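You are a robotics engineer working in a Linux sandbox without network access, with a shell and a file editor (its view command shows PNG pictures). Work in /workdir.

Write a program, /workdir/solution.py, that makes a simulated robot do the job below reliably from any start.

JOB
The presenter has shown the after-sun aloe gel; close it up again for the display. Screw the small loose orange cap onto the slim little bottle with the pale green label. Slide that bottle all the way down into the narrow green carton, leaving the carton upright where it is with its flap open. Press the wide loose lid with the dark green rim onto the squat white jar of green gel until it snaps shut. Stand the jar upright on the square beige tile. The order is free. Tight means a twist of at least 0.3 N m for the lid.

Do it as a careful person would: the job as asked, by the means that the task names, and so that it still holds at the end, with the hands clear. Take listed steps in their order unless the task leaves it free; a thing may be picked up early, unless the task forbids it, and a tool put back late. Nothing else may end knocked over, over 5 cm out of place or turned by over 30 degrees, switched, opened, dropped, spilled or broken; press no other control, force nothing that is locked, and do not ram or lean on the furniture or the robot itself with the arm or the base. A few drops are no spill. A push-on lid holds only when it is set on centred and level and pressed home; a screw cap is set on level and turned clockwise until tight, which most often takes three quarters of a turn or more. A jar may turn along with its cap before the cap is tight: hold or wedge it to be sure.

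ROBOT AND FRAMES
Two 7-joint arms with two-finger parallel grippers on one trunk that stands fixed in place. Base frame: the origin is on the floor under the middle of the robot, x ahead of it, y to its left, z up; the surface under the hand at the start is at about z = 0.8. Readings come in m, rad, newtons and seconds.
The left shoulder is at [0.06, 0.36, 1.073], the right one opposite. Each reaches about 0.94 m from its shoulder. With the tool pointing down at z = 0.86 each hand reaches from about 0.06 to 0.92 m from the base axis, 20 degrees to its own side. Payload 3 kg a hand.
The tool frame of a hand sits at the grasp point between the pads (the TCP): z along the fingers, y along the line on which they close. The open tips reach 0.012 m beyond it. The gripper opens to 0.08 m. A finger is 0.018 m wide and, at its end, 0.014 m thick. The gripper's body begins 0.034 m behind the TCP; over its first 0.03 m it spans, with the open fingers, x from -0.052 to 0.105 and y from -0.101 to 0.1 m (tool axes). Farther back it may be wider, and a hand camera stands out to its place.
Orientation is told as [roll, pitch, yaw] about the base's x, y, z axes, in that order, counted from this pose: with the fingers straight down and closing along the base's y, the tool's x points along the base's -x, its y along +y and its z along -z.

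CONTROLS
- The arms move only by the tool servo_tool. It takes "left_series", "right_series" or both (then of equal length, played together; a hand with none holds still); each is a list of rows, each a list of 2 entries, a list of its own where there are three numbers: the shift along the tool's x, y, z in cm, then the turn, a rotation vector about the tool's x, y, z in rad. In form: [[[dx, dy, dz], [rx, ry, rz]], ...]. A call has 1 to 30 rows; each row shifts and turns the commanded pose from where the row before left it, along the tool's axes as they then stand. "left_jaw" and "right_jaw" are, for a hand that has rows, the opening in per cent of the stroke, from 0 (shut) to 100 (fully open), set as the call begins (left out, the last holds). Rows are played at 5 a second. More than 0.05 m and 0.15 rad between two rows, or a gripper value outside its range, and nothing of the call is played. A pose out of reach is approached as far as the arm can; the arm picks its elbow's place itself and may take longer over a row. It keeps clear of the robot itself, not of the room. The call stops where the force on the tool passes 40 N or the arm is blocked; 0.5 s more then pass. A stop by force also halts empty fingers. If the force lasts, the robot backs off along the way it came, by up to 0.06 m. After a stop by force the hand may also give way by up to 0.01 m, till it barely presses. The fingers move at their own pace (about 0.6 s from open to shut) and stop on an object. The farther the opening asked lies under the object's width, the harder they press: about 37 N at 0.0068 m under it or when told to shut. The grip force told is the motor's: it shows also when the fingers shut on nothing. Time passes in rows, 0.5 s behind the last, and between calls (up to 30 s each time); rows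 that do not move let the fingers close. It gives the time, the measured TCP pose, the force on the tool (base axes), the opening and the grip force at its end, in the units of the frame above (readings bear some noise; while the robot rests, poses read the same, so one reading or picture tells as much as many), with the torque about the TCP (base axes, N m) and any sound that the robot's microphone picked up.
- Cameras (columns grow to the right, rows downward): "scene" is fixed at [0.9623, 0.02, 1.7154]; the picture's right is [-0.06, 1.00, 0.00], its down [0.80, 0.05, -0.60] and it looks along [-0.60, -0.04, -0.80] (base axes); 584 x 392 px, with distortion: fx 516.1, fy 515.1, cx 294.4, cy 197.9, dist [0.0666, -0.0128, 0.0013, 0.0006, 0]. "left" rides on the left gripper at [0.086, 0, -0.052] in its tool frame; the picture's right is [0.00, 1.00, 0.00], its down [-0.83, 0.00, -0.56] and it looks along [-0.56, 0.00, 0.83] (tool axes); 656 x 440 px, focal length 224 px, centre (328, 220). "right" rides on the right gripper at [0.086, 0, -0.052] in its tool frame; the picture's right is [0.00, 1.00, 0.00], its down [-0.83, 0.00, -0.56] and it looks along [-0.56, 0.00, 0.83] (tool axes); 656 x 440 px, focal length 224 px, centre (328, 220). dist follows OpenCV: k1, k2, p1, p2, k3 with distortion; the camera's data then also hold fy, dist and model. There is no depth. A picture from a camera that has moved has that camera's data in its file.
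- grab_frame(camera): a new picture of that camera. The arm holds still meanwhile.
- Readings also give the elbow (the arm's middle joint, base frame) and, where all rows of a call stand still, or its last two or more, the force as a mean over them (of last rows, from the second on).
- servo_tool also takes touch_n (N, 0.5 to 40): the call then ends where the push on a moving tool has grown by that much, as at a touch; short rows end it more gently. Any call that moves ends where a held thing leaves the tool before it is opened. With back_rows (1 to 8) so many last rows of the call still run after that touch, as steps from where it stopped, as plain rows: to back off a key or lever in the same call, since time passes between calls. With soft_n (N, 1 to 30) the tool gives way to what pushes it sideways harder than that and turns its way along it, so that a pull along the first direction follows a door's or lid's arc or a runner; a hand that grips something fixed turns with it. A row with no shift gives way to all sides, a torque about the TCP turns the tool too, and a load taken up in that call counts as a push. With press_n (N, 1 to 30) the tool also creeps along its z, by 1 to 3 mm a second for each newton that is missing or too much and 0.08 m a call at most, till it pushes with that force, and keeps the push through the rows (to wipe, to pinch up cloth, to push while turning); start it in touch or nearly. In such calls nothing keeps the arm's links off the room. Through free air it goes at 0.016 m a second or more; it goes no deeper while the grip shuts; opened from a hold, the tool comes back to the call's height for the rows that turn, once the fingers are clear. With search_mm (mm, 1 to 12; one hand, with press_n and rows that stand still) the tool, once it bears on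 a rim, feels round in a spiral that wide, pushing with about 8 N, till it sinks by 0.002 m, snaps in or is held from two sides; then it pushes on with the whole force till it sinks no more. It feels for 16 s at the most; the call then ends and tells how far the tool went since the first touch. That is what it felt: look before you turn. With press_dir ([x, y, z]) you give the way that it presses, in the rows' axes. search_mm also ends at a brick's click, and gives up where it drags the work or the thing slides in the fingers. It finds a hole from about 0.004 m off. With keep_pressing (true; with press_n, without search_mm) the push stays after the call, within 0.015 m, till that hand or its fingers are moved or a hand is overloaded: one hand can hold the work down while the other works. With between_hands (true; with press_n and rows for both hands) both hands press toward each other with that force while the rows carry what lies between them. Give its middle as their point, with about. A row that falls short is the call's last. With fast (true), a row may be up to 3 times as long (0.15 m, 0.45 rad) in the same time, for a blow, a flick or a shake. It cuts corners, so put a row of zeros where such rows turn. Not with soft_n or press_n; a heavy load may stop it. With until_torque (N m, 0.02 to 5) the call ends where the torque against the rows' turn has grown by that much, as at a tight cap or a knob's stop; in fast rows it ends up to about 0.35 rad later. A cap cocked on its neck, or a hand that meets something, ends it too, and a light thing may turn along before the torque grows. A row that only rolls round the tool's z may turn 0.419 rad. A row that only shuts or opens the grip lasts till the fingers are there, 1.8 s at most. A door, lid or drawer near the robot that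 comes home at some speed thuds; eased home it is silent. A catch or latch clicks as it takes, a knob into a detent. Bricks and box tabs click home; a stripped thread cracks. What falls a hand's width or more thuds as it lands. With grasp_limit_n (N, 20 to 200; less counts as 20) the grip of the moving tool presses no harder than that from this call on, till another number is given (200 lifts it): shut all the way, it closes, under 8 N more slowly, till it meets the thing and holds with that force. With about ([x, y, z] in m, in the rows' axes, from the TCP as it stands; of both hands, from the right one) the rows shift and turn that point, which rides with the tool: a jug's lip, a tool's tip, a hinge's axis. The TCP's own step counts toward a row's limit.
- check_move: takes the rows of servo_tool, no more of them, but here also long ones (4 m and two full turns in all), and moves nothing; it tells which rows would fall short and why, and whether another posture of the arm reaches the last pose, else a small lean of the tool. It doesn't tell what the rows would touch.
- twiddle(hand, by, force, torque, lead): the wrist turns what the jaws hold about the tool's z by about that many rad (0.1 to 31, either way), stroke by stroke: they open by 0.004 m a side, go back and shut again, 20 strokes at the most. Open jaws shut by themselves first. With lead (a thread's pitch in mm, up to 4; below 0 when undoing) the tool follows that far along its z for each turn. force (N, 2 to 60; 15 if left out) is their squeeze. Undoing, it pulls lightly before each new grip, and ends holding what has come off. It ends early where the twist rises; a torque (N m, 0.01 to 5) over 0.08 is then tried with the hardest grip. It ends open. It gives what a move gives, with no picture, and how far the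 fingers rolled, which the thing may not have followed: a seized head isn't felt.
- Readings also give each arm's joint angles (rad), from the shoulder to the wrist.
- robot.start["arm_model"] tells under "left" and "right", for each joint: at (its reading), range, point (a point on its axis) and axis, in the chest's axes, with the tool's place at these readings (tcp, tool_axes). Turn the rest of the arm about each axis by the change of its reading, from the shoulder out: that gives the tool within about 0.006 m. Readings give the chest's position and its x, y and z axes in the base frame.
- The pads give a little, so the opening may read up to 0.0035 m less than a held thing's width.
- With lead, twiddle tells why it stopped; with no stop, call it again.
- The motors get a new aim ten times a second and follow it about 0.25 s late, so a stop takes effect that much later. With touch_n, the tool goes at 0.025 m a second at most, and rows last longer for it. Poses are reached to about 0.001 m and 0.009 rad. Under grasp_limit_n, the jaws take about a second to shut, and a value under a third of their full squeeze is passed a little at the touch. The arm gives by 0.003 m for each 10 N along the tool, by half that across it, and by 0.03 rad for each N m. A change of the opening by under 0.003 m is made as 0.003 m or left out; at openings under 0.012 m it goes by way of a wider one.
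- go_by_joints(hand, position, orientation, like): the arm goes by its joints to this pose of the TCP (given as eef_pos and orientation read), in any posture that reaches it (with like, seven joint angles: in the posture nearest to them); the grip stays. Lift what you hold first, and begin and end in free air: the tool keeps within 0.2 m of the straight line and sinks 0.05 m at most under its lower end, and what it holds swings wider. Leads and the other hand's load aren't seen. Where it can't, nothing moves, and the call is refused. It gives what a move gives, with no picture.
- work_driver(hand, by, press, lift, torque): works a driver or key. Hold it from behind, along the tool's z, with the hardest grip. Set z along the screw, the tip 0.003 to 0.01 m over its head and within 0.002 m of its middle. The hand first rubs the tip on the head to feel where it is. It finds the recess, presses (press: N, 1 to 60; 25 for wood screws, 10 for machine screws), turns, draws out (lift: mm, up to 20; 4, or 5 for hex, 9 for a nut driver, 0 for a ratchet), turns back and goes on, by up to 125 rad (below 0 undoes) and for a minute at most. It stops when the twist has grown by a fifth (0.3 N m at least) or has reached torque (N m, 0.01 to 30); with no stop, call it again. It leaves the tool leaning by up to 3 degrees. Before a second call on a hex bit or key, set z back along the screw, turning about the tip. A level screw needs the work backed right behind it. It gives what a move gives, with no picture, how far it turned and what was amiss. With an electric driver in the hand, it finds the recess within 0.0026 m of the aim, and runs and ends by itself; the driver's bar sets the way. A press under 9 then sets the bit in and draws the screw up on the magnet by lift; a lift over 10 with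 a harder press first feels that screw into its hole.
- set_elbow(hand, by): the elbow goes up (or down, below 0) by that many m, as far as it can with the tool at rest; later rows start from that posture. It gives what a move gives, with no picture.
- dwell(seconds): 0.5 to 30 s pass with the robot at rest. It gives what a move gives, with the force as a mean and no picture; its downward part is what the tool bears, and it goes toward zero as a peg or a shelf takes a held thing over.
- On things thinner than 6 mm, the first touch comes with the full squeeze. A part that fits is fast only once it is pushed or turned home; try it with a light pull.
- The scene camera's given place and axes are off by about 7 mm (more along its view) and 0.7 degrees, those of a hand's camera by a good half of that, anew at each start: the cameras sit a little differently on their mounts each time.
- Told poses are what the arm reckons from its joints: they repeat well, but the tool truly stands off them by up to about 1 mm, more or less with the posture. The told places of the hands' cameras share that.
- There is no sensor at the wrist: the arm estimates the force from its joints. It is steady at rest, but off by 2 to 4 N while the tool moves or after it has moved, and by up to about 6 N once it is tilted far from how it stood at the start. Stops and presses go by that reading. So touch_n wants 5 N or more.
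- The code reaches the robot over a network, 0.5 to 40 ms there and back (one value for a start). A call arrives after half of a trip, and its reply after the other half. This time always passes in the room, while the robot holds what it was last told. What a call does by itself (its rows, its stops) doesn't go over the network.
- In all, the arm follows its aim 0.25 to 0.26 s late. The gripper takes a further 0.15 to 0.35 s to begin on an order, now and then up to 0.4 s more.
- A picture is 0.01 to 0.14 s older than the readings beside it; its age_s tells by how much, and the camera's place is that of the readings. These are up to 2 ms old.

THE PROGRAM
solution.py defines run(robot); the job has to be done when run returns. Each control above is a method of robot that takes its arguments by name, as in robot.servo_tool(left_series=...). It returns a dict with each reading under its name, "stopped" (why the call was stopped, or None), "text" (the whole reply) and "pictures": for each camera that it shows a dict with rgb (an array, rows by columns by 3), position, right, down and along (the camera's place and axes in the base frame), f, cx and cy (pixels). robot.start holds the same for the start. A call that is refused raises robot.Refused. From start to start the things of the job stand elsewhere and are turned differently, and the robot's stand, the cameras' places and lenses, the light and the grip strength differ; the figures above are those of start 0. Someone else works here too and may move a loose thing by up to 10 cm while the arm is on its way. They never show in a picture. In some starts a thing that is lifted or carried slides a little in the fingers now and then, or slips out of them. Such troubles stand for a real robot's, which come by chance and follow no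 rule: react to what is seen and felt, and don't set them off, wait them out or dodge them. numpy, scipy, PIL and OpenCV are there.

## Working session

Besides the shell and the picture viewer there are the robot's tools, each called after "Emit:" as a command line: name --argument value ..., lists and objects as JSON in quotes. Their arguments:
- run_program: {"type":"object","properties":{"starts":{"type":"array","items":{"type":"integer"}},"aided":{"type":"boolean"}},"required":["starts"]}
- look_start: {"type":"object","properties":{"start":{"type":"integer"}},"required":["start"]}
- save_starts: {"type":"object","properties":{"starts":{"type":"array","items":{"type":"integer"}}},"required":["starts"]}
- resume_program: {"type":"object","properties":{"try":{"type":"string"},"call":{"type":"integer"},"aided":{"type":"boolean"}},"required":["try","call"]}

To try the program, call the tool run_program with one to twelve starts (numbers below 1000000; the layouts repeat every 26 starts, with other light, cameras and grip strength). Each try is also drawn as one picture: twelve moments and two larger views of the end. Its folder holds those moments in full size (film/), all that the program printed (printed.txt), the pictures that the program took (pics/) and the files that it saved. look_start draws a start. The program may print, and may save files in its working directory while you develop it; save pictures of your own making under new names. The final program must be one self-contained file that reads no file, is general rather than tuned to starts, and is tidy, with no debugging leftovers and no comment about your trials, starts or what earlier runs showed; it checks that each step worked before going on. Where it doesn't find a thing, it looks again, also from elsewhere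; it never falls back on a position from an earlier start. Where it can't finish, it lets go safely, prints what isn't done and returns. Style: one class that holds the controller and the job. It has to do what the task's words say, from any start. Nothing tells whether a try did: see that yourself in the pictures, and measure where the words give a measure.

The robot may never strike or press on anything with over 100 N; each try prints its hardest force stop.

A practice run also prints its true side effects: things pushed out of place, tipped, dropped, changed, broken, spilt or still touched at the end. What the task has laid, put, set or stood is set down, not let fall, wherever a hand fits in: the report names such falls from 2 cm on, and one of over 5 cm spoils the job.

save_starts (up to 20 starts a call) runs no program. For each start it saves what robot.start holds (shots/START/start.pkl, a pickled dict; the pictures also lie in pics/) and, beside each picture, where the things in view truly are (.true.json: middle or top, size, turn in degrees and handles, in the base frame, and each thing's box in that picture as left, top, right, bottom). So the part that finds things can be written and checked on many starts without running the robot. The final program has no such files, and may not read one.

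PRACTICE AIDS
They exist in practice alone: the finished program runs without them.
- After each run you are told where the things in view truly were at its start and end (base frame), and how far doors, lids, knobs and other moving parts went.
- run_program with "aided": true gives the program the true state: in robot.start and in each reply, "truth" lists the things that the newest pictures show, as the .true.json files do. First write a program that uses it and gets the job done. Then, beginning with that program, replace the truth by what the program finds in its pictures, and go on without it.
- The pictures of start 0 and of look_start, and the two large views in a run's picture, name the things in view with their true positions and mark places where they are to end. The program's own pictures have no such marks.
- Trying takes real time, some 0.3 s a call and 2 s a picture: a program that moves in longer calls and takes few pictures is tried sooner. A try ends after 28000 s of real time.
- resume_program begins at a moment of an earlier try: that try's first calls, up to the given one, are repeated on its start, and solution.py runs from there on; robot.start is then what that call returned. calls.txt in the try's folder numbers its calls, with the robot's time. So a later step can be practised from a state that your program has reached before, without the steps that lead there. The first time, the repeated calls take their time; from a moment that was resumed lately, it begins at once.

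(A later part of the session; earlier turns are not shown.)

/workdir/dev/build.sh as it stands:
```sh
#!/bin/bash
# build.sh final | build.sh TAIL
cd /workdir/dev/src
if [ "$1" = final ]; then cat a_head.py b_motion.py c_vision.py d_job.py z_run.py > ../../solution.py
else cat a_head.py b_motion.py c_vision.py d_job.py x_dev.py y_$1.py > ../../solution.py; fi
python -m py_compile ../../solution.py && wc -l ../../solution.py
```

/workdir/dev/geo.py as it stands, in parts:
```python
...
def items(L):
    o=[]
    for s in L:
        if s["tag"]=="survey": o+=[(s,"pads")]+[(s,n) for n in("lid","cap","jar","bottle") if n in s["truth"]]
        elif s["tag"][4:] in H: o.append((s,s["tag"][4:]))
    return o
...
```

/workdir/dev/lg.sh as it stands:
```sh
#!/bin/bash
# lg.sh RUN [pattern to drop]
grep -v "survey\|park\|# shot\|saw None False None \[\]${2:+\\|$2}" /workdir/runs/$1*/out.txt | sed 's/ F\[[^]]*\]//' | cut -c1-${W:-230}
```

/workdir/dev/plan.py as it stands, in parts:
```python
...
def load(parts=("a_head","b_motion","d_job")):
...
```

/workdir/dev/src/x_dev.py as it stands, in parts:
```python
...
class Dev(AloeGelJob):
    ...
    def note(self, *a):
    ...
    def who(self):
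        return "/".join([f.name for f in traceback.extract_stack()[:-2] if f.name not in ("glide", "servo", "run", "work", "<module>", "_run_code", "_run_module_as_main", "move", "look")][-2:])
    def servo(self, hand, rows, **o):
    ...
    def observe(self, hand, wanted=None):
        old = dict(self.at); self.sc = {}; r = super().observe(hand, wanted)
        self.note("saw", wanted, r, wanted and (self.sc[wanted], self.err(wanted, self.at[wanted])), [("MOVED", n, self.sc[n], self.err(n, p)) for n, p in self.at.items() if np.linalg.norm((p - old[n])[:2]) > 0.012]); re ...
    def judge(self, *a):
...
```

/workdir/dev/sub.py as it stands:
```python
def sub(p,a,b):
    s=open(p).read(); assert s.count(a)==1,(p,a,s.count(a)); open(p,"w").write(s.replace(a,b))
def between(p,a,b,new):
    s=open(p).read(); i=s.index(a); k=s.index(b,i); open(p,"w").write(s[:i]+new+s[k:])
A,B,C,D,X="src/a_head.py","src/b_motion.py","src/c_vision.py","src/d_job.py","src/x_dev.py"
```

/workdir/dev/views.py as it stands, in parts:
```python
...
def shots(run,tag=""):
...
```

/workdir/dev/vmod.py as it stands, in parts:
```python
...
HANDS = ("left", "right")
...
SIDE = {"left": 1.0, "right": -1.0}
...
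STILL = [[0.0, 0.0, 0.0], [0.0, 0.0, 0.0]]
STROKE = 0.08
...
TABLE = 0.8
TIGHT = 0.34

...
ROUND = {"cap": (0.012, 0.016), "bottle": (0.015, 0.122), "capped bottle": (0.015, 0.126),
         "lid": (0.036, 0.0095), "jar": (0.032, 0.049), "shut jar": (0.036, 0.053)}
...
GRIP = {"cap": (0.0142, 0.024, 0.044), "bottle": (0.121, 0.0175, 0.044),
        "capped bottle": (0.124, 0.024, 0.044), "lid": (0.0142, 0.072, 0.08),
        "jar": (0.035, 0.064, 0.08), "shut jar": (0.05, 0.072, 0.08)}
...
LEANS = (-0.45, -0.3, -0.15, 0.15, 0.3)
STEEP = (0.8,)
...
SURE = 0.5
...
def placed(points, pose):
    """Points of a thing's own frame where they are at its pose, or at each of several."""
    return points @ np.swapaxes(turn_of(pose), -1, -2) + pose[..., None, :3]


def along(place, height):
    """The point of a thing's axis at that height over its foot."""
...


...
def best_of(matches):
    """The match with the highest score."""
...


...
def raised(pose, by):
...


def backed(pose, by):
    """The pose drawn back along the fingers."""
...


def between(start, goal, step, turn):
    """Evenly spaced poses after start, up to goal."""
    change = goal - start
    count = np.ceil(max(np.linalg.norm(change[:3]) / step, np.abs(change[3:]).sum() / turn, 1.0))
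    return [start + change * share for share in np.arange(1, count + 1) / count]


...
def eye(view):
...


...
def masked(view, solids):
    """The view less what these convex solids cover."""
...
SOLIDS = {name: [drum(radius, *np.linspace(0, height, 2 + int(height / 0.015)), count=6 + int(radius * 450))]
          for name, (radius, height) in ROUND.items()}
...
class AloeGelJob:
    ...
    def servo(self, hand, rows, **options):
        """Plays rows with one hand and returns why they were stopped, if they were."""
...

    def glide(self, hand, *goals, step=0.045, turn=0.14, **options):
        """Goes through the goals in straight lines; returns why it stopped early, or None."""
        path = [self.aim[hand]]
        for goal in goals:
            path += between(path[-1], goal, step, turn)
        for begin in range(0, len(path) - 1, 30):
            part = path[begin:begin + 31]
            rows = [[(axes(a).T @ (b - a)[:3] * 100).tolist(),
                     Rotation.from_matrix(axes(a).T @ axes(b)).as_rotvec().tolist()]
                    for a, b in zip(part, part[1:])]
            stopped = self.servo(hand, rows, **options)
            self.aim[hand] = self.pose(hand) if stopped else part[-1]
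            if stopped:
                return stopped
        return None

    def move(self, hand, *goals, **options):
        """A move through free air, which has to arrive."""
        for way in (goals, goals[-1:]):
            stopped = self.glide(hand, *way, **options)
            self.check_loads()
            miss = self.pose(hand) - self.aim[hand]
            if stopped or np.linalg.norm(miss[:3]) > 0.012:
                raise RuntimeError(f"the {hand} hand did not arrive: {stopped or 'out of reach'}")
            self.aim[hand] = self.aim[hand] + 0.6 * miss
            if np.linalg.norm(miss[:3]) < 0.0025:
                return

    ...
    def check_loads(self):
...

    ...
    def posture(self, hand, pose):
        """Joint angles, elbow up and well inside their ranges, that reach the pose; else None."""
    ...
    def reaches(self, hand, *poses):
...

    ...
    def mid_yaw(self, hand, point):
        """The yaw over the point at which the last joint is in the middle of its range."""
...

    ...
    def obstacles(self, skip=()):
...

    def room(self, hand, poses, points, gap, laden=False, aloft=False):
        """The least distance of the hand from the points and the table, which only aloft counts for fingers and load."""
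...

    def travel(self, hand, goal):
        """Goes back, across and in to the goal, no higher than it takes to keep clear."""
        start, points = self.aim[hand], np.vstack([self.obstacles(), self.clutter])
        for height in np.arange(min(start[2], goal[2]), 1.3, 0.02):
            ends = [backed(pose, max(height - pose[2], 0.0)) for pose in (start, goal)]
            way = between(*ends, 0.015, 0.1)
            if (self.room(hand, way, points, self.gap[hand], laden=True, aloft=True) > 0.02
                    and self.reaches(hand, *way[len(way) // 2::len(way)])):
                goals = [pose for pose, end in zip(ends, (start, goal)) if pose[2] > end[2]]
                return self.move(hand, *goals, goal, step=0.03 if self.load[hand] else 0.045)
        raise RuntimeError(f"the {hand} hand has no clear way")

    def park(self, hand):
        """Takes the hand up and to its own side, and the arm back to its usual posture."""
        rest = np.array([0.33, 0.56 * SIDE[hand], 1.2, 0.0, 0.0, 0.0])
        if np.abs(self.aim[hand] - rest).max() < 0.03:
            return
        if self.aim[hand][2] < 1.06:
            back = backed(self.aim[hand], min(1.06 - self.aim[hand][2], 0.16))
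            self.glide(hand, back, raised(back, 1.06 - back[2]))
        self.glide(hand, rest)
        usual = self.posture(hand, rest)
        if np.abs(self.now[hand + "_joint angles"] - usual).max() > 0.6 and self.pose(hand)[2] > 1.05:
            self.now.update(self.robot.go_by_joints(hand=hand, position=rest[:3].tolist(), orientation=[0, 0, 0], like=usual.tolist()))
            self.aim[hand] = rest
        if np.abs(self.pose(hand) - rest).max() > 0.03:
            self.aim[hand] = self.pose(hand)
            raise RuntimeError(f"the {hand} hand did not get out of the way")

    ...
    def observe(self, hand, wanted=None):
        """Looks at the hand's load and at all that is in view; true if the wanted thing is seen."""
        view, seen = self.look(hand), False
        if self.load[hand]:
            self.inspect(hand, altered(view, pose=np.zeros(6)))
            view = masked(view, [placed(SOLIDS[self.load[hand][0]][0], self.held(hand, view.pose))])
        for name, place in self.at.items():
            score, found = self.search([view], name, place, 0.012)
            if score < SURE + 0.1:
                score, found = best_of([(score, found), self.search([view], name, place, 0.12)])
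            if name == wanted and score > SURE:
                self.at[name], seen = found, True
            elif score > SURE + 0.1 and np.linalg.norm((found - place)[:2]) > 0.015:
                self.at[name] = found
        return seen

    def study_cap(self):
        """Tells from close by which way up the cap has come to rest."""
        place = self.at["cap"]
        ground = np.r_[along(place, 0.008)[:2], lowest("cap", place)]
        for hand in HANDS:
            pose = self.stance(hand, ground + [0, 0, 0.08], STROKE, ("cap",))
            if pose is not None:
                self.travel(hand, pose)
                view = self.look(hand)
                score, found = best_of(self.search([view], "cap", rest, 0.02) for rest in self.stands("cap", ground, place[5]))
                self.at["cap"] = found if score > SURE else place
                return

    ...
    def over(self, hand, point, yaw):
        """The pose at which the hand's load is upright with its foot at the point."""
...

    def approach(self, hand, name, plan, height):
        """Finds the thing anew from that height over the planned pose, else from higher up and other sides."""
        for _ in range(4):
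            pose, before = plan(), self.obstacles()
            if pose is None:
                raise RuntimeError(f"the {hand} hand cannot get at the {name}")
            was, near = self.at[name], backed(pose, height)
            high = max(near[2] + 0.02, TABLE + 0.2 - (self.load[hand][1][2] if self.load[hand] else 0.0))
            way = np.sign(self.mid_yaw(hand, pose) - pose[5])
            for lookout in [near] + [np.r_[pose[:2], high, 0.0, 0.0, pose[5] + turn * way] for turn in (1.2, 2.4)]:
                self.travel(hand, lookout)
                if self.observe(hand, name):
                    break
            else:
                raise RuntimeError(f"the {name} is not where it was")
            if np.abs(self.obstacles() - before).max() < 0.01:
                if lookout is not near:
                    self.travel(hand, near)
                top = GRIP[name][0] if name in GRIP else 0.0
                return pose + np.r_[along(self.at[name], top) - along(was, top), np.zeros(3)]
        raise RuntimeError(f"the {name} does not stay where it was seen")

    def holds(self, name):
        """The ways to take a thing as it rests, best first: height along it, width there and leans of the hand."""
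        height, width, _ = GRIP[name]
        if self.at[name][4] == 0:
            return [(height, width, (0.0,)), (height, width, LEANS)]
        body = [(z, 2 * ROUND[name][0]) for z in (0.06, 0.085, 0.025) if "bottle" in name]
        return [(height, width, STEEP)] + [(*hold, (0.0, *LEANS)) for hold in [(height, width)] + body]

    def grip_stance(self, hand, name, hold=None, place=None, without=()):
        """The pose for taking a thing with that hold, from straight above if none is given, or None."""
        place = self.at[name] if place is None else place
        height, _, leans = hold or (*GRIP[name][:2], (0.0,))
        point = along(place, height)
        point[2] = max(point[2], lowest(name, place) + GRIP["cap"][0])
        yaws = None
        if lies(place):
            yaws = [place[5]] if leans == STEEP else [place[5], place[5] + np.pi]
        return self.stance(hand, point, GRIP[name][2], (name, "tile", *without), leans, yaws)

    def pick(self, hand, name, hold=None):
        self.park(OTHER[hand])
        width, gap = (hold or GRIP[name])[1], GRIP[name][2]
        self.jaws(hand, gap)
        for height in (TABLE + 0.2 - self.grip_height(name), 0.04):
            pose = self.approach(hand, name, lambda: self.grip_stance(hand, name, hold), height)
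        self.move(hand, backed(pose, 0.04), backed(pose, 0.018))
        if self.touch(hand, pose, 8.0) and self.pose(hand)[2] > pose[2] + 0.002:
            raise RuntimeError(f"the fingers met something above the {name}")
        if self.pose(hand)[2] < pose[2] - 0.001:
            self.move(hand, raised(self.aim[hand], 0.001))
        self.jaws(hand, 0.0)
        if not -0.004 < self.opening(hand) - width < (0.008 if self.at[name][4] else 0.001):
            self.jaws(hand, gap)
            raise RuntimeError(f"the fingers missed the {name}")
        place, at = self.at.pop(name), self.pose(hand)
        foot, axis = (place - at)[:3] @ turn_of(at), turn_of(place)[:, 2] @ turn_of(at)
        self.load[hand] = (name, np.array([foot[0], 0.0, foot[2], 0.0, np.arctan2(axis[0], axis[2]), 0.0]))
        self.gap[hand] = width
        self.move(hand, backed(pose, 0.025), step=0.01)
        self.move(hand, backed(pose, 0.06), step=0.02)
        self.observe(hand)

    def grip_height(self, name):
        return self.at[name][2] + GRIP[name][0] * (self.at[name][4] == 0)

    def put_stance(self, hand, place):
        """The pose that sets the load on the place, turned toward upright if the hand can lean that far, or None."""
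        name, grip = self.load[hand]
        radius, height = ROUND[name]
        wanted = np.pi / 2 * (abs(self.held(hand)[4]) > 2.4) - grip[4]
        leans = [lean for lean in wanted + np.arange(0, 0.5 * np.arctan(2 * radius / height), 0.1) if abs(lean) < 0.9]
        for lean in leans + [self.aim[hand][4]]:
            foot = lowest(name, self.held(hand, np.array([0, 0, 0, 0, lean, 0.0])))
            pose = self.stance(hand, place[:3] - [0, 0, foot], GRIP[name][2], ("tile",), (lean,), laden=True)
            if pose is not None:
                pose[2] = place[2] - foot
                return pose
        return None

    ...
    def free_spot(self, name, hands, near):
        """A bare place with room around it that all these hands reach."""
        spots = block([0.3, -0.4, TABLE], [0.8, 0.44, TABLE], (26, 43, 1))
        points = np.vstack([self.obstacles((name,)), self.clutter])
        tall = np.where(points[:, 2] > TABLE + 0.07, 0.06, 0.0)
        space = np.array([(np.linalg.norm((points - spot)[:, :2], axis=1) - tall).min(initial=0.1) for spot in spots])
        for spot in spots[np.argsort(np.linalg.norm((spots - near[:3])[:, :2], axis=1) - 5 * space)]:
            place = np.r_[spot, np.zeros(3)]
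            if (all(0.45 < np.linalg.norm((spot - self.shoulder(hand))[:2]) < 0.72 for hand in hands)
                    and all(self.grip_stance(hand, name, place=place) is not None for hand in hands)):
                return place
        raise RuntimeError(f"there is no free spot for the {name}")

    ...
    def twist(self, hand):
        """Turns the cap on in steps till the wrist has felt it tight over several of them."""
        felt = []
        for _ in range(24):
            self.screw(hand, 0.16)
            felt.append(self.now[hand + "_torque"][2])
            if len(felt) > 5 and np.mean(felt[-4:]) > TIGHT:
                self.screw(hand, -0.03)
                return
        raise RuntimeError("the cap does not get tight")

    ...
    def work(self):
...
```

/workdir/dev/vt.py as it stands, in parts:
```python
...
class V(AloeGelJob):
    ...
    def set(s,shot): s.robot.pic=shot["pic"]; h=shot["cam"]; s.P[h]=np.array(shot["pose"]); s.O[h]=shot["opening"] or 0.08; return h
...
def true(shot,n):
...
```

```bash
cd /workdir/dev && python - <<'E'
from sub import *
sub(A,'''def between(start''','''def way_out(pose, height):
    """The poses by which a hand draws back along its fingers and then rises to that height."""
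    back = backed(pose, np.clip(height - pose[2], 0.0, 0.16))
    return [back, raised(back, max(height - back[2], 0.0))]


def between(start''')
sub(B,'''        for goal in goals:
            path += between(path[-1], goal, step, turn)
''','''        for goal in goals:
            if not np.allclose(goal, path[-1]):
                path += between(path[-1], goal, step, turn)
''')
sub(B,'''            if stopped or np.linalg.norm(miss[:3]) > 0.012:
''','''            if stopped or np.linalg.norm(miss[:3]) > 0.012 or np.abs(miss[3:]).max() > 0.1:
                self.aim[hand] = self.pose(hand)
''')
between(B,"    def travel(self","        usual = self.posture",'''    def travel(self, hand, goal):
        """Goes back, across and in to the goal, around things or no higher than it takes to keep clear."""
        start, points = self.aim[hand], np.vstack([self.obstacles(), self.clutter])
        aside = np.r_[goal[1] - start[1], start[0] - goal[0], np.zeros(4)]
        for height in np.arange(min(start[2], goal[2]), 1.3, 0.02):
            out, back = way_out(start, height), way_out(goal, height)[::-1]
            for share in (0.0, -0.2, 0.2, -0.4, 0.4):
                via = (out[-1] + back[0]) / 2 + share * aside
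                if share and not (0.36 < via[0] < 0.65 and abs(via[1]) < 0.35):
                    continue
                way = between(out[-1], via, 0.015, 0.1) + between(via, back[0], 0.015, 0.1)
                if (self.room(hand, way, points, self.gap[hand], laden=True, aloft=True) > 0.02
                        and self.reaches(hand, out[-1], via, back[0])):
                    return self.move(hand, *out, via, *back, goal, step=0.03 if self.load[hand] else 0.045)
        raise RuntimeError(f"the {hand} hand has no clear way")

    def park(self, hand):
        """Takes the hand up and to its own side, and the arm back to its usual posture."""
        rest = np.array([0.33, 0.56 * SIDE[hand], 1.2, 0.0, 0.0, 0.0])
        if np.abs(self.aim[hand] - rest).max() < 0.03:
            return
        self.glide(hand, *way_out(self.aim[hand], 1.06))
        self.aim[hand] = self.pose(hand)
        self.glide(hand, rest)
''')
between(C,"        for name, place in self.at.items():\n            score, found = self.search([view], name, place, 0.012)","    def study_cap",'''        for name in sorted(self.at, key=lambda name: (name == "tile", np.linalg.norm((self.at[name][:3] - eye(view))[:2]))):
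            near = self.search([view], name, self.at[name], 0.012)
            score, found = near if near[0] > SURE + 0.1 else best_of([near, self.search([view], name, self.at[name], 0.12)])
            if score > SURE if name == wanted else score > 0.78 and near[0] < SURE:
                self.at[name], seen = found, seen or name == wanted
            view = masked(view, [placed(solid, self.at[name]) for solid in SOLIDS[name]])
        return seen

''')
between(D,"    def approach(self","    def holds",'''    def sight(self, hand, name, pose):
        """Goes to the pose and finds the thing anew from there, else from higher up and other sides."""
        high = max(pose[2] + 0.02, TABLE + 0.2 - (self.load[hand][1][2] if self.load[hand] else 0.0))
        way = np.sign(self.mid_yaw(hand, pose) - pose[5])
        for lookout in [pose] + [np.r_[self.at[name][:2], high, 0.0, 0.0, pose[5] + turn * way] for turn in (1.2, 2.4)]:
            self.travel(hand, lookout)
            if self.observe(hand, name):
                return
        raise RuntimeError(f"the {name} is not where it was")

    def approach(self, hand, name, plan, *heights):
        """Comes in to these heights over the planned pose, and gives the pose that suits the thing as last seen."""
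        top = GRIP[name][0] if name in GRIP else 0.0
        for _ in range(4):
            pose, before = plan(), self.obstacles()
            if pose is None:
                raise RuntimeError(f"the {hand} hand cannot get at the {name}")
            for height in heights:
                was, near = self.at[name], backed(pose, height)
                self.sight(hand, name, near)
                if np.abs(self.obstacles() - before).max() > 0.01:
                    break
                if abs(self.aim[hand][5] - near[5]) > 0.5:
                    self.travel(hand, near)
                pose = pose + np.r_[along(self.at[name], top) - along(was, top), np.zeros(3)]
            else:
                return pose
        raise RuntimeError(f"the {name} does not stay where it was seen")

''')
sub(D,'''        for height in (TABLE + 0.2 - self.grip_height(name), 0.04):
            pose = self.approach(hand, name, lambda: self.grip_stance(hand, name, hold), height)
''','''        afar = 0.2 - GRIP[name][0] * (self.at[name][4] == 0)
        pose = self.approach(hand, name, lambda: self.grip_stance(hand, name, hold), afar, 0.04)
''')
between(D,"    def grip_height","    def put_stance","")
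between(D,"        if self.at[name][4] == 0:\n            return [(height","    def grip_stance",'''        body = [(z, 2 * ROUND[name][0]) for z in (0.06, 0.085, 0.025) if "bottle" in name]
        if self.at[name][4] == 0:
            return [(height, width, (0.0,)), (height, width, LEANS)] + [(*hold, (-0.8, 0.8, 1.2)) for hold in body[:2]]
        return [(height, width, STEEP)] + [(*hold, (0.0, *LEANS)) for hold in [(height, width)] + body]

''')
sub(D,".min(initial=0.1)",".min(initial=0.12)")
sub(D,"len(felt) > 5 and np.mean(felt[-4:]) > TIGHT","len(felt) > 5 and np.mean(felt[-6:]) > TIGHT")
sub(A,"TIGHT = 0.34","TIGHT = 0.33")
sub(X,'''if np.linalg.norm((p - old[n])[:2]) > 0.012]''','''if n != wanted and p is not old[n] or np.linalg.norm((p - old[n])[:2]) > 0.012]''')
sub(X,'''not in ("glide", "servo",''','''not in ("glide", "servo", "sight",''')
sub(X,'''"/".join([f.name for f in traceback.extract_stack()[:-2] if''','''"/".join(list(dict.fromkeys(f.name for f in traceback.extract_stack()[:-2] if''')
sub(X,'''"move", "look")][-2:])''','''"move", "look")))[-2:])''')
E
cat > t14.py <<'E'
from vt import *
import sys
# replay observe on logged shots: wanted scores with masking, false moves
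class W(V):
    def inspect(s,*a): pass
    def search(s,views,name,rest,reach):
        a,p=super().search(views,name,rest,reach); s.sc[name]=max(s.sc.get(name,0),round(float(a),2)); return a,p
for r in sorted(glob.glob("/workdir/runs/016*")+glob.glob("/workdir/runs/013*")+glob.glob("/workdir/runs/011*")):
    j=W(); out=[]
    for k,s in enumerate(shots(r)[:45]):
        h=s["cam"]
        if h not in j.mount: j.view(s)
        if "observe" not in s["tag"]: continue
        j.set(s); j.at={n:np.array(p) for n,p in s["at"].items()}; j.load={x:None for x in HANDS}
        if s["load"]: j.load[h]=(s["load"][0],np.array(s["load"][1]))
        old=dict(j.at); j.sc={}; j.observe(h)
        near=min(old,key=lambda n:np.linalg.norm((old[n]-s["pose"])[:2]))
        if np.linalg.norm((old[near]-s["pose"])[:2])<0.05: out.append(f"{near[:3]}{j.sc[near]}")
        out+=[("MOVED",k,n,j.sc[n],np.round(1e3*(p-true(s,n))[:2]).tolist()) for n,p in j.at.items() if p is not old[n]]
    print(r[-4:],*out)
E
python t14.py
```

```text
1058 bot0.9 bot0.91 jar0.97 jar0.96 cap1.0 cap0.99 bot0.9 car1.0 lid0.96 lid0.85 jar0.99 til0.8
1062 bot0.93 bot0.93 cap1.0 cap1.0 bot0.92 car0.91 lid0.92 lid0.82 jar0.93 til0.87
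2001 bot0.89 bot0.9 cap1.0 ('MOVED', 7, 'carton', 0.82, [-3.0, 2.0]) cap1.01 cap0.98 cap0.97 bot0.92 car0.95 lid0.91 lid0.82 jar0.94 til0.81
2002 bot0.87 bot0.91 cap1.0 cap0.98 bot0.89 lid0.97 lid0.91 jar0.95 til0.88
2003 bot0.87 bot0.9 bot0.9 cap0.97 cap0.99 bot0.9 lid0.98 lid0.91 jar0.92 shu0.9 shu0.79 til0.92
2004 cap0.87 cap0.88 lid0.98 lid0.9 jar0.92 til0.67 cap0.99 cap0.91 bot0.9 cap0.87 cap0.9 car1.0
2005 cap0.99 cap1.0 bot0.88 lid0.98 lid0.85 jar0.96 cap0.91 cap0.92 til0.85 car0.95 shu0.97 shu0.84 til0.73
```

```bash
cd /workdir/dev && cat > src/y_drop.py <<'E'


PLAN = ["capped bottle"]; TILT = 0.45
class Drop(Dev):
    def __init__(self, robot):
        super().__init__(robot)
        self.rng = np.random.default_rng(int(robot.start["pictures"]["scene"]["rgb"].sum()) % 100000)
        self.plan = {n: 1 for n in PLAN}
    def travel(self, hand, goal):
        n = self.load[hand] and self.load[hand][0]
        if n in self.plan:
            self.plan[n] -= 1
            if self.plan[n] == 0:
                if TILT:
                    spot = self.free_spot(n, (hand,), self.aim[hand]); part = raised(self.over(hand, spot, self.mid_yaw(hand, spot) + self.rng.uniform(-2, 2)), 0.03)
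                    super().travel(hand, part); part = part + [0, 0, 0, 0, TILT, 0]; self.move(hand, part); goal = part
                else:
                    share = self.rng.uniform(0.3, 0.9); part = self.aim[hand] + share * (goal - self.aim[hand]); part[2] = goal[2]
                    super().travel(hand, part)
                    self.glide(hand, part + (goal - part) * 0.9, step=0.02, **{hand + "_jaw": min(100, 100 * (self.gap[hand] + 0.004) / STROKE)})
                self.note("DROP", n)
                self.servo(hand, [STILL] * 3, **{hand + "_jaw": 100}); self.servo(hand, [STILL], **{hand + "_jaw": 0}); self.check_loads()
        super().travel(hand, goal)


def run(robot):
    Drop(robot).work()
E
./build.sh drop; cat > dl.sh <<'E'
#!/bin/bash
# dl.sh RUN N : log after the drop
./lg.sh $1 | sed "s/ Tz[^ ]*//; s/found.*\('$3': ([^)]*)\).*/found \1/" | awk '/DROP/{f=1} f' | grep -v "$4\|twist\|jaws\|# found {" | sed 's/ g[0-9.]* / /' | cut -c1-165 | head -$2
E
chmod +x dl.sh
```

```text
1175 ../../solution.py
```

Emit:
run_program --starts '[2006,2007,2008]' --aided true

```text
start 2006: the program ran to its end; ended at 349 s after 201 calls; force stops 0; side effects: none; picture: runs/017_start2006/film.png
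truly, at the start (base frame, m): aloe gel bottle middle [0.512, 0.186, 0.861], turned 9.0 degrees; gel carton top [0.583, -0.171, 0.802], turned 152.0 degrees; aloe gel jar middle [0.646, -0.004, 0.825], turned -166.0 degrees; swatch tile middle [0.589, -0.365, 0.806], turned 58.0 degrees; gel carton tuck flap middle [0.556, -0.222, 0.95], turned to 19.5 degrees (shut 0.0, open 80.0); gel carton lid middle [0.564, -0.207, 0.94], turned to 170.0 degrees (shut 0.0, open 170.0); lid middle [0.63, 0.18, 0.808], turned -90.0 degrees; gel carton middle [0.583, -0.171, 0.868], turned 152.0 degrees; lid middle [0.8, -0.14, 0.805], turned -90.0 degrees
truly, at the end (base frame, m): gel carton top [0.584, -0.172, 0.802], turned 152.0 degrees; aloe gel jar middle [0.591, -0.367, 0.837], turned 152.0 degrees; swatch tile middle [0.589, -0.365, 0.806], turned 58.0 degrees
truly, parts that move: gel carton tuck flap turns from 0 (shut) to 80 (open) degrees: 19.5 at the start, 19.5 to 19.5 on the way, 19.5 at the end; gel carton lid turns from 0 (shut) to 170 (open) degrees: 170 at the start, 170 to 170 on the way, 170 at the end; face mask box lid turns from 0 (shut) to 170 (open) degrees: -0 at the start, -0 to -0 on the way, -0 at the end
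Setback: the capped bottle slipped out of the left hand

start 2007: the program ran to its end; ended at 369 s after 220 calls; force stops 0; side effects: none; picture: runs/017_start2007/film.png
truly, at the start (base frame, m): aloe gel bottle middle [0.518, 0.049, 0.861], turned 116.0 degrees; gel carton top [0.379, -0.056, 0.802], turned -178.0 degrees; aloe gel jar middle [0.626, 0.346, 0.825], turned -117.0 degrees; swatch tile middle [0.445, -0.227, 0.806], turned 40.0 degrees; gel carton tuck flap middle [0.381, -0.114, 0.95], turned to 19.5 degrees (shut 0.0, open 80.0); gel carton lid middle [0.38, -0.096, 0.94], turned to 170.0 degrees (shut 0.0, open 170.0); lid middle [0.48, 0.28, 0.808], turned -90.0 degrees; lid middle [0.65, -0.04, 0.805], turned -90.0 degrees; pink shuttlecock middle [0.768, -0.116, 0.821], turned -41.0 degrees; blue shuttlecock middle [0.755, -0.218, 0.821], turned 25.0 degrees; gel carton middle [0.379, -0.056, 0.868], turned -178.0 degrees; face mask sachet middle [0.848, 0.01, 0.807]; face mask sachet middle [0.85, 0.01, 0.802]; face mask box lid middle [1.004, -0.055, 1.005], turned to -0.0 degrees (shut 0.0, open 170.0); diving mask middle [0.817, -0.385, 0.85], turned -90.0 degrees; face mask sachet middle [0.812, 0.085, 0.804]
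truly, at the end (base frame, m): gel carton top [0.379, -0.056, 0.802], turned -179.0 degrees; aloe gel jar middle [0.446, -0.229, 0.837], turned -172.0 degrees; swatch tile middle [0.445, -0.227, 0.806], turned 40.0 degrees; water mist bottle trigger middle [0.58, -0.619, 0.98], turned to -0.0 degrees (shut 0.0, open 20.0); makeup brush middle [0.42, -0.58, 0.816], turned -70.0 degrees; water mist bottle middle [0.58, -0.65, 0.912], turned -90.0 degrees
truly, parts that move: gel carton tuck flap turns from 0 (shut) to 80 (open) degrees: 19.5 at the start, 19.5 to 19.6 on the way, 19.6 at the end; gel carton lid turns from 0 (shut) to 170 (open) degrees: 170 at the start, 170 to 170 on the way, 170 at the end; face mask box lid turns from 0 (shut) to 170 (open) degrees: -0 at the start, -0 to -0 on the way, -0 at the end; water mist bottle trigger turns from 0 (shut) to 20 (open) degrees: -0 at the start, -0 to -0 on the way, -0 at the end; body mask box lid turns from 0 (shut) to 170 (open) degrees: -0 at the start, -0 to -0 on the way, -0 at the end
Setback: the capped bottle slipped out of the left hand

start 2008: the program ran to its end; ended at 370 s after 215 calls; force stops 0; side effects: none; picture: runs/017_start2008/film.png
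truly, at the start (base frame, m): aloe gel bottle middle [0.558, 0.324, 0.861], turned -131.0 degrees; gel carton top [0.464, 0.083, 0.802], turned -39.0 degrees; aloe gel jar middle [0.437, -0.029, 0.825], turned -38.0 degrees; swatch tile middle [0.479, -0.346, 0.806], turned -173.0 degrees; gel carton tuck flap middle [0.5, 0.128, 0.95], turned to 19.5 degrees (shut 0.0, open 80.0); gel carton lid middle [0.489, 0.114, 0.94], turned to 170.0 degrees (shut 0.0, open 170.0); gel carton middle [0.464, 0.083, 0.868], turned -39.0 degrees; lid middle [0.43, 0.28, 0.808], turned -90.0 degrees; lid middle [0.6, -0.04, 0.805], turned -90.0 degrees; blue shuttlecock middle [0.705, -0.218, 0.821], turned 25.0 degrees; pink shuttlecock middle [0.718, -0.116, 0.821], turned -41.0 degrees; face mask sachet middle [0.77, 0.202, 0.802]; face mask sachet middle [0.762, 0.085, 0.804]; blue badminton racket middle [0.811, 0.334, 0.814], turned 110.0 degrees; diving mask middle [0.767, -0.386, 0.85], turned -90.0 degrees; face mask sachet middle [0.798, 0.01, 0.807]
truly, at the end (base frame, m): aloe gel bottle middle [0.463, 0.084, 0.863], turned -12.0 degrees; gel carton top [0.464, 0.083, 0.802], turned -39.0 degrees; aloe gel jar middle [0.48, -0.345, 0.837], turned -58.0 degrees; swatch tile middle [0.479, -0.346, 0.806], turned -173.0 degrees; water mist bottle trigger middle [0.53, -0.619, 0.98], turned to -0.0 degrees (shut 0.0, open 20.0); water mist bottle middle [0.53, -0.65, 0.912], turned -90.0 degrees; makeup brush middle [0.37, -0.58, 0.816], turned -70.0 degrees; lid middle [0.48, -0.345, 0.86], turned -119.0 degrees
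truly, parts that move: gel carton tuck flap turns from 0 (shut) to 80 (open) degrees: 19.5 at the start, 19.5 to 19.5 on the way, 19.5 at the end; gel carton lid turns from 0 (shut) to 170 (open) degrees: 170 at the start, 170 to 170 on the way, 170 at the end; water mist bottle trigger turns from 0 (shut) to 20 (open) degrees: -0 at the start, -0 to -0 on the way, -0 at the end; face mask box lid turns from 0 (shut) to 170 (open) degrees: -0 at the start, -0 to -0 on the way, -0 at the end; body mask box lid turns from 0 (shut) to 170 (open) degrees: -0 at the start, -0 to -0 on the way, -0 at the end
Setback: the capped bottle slipped out of the left hand
Setback: the capped bottle slipped out of the left hand
```

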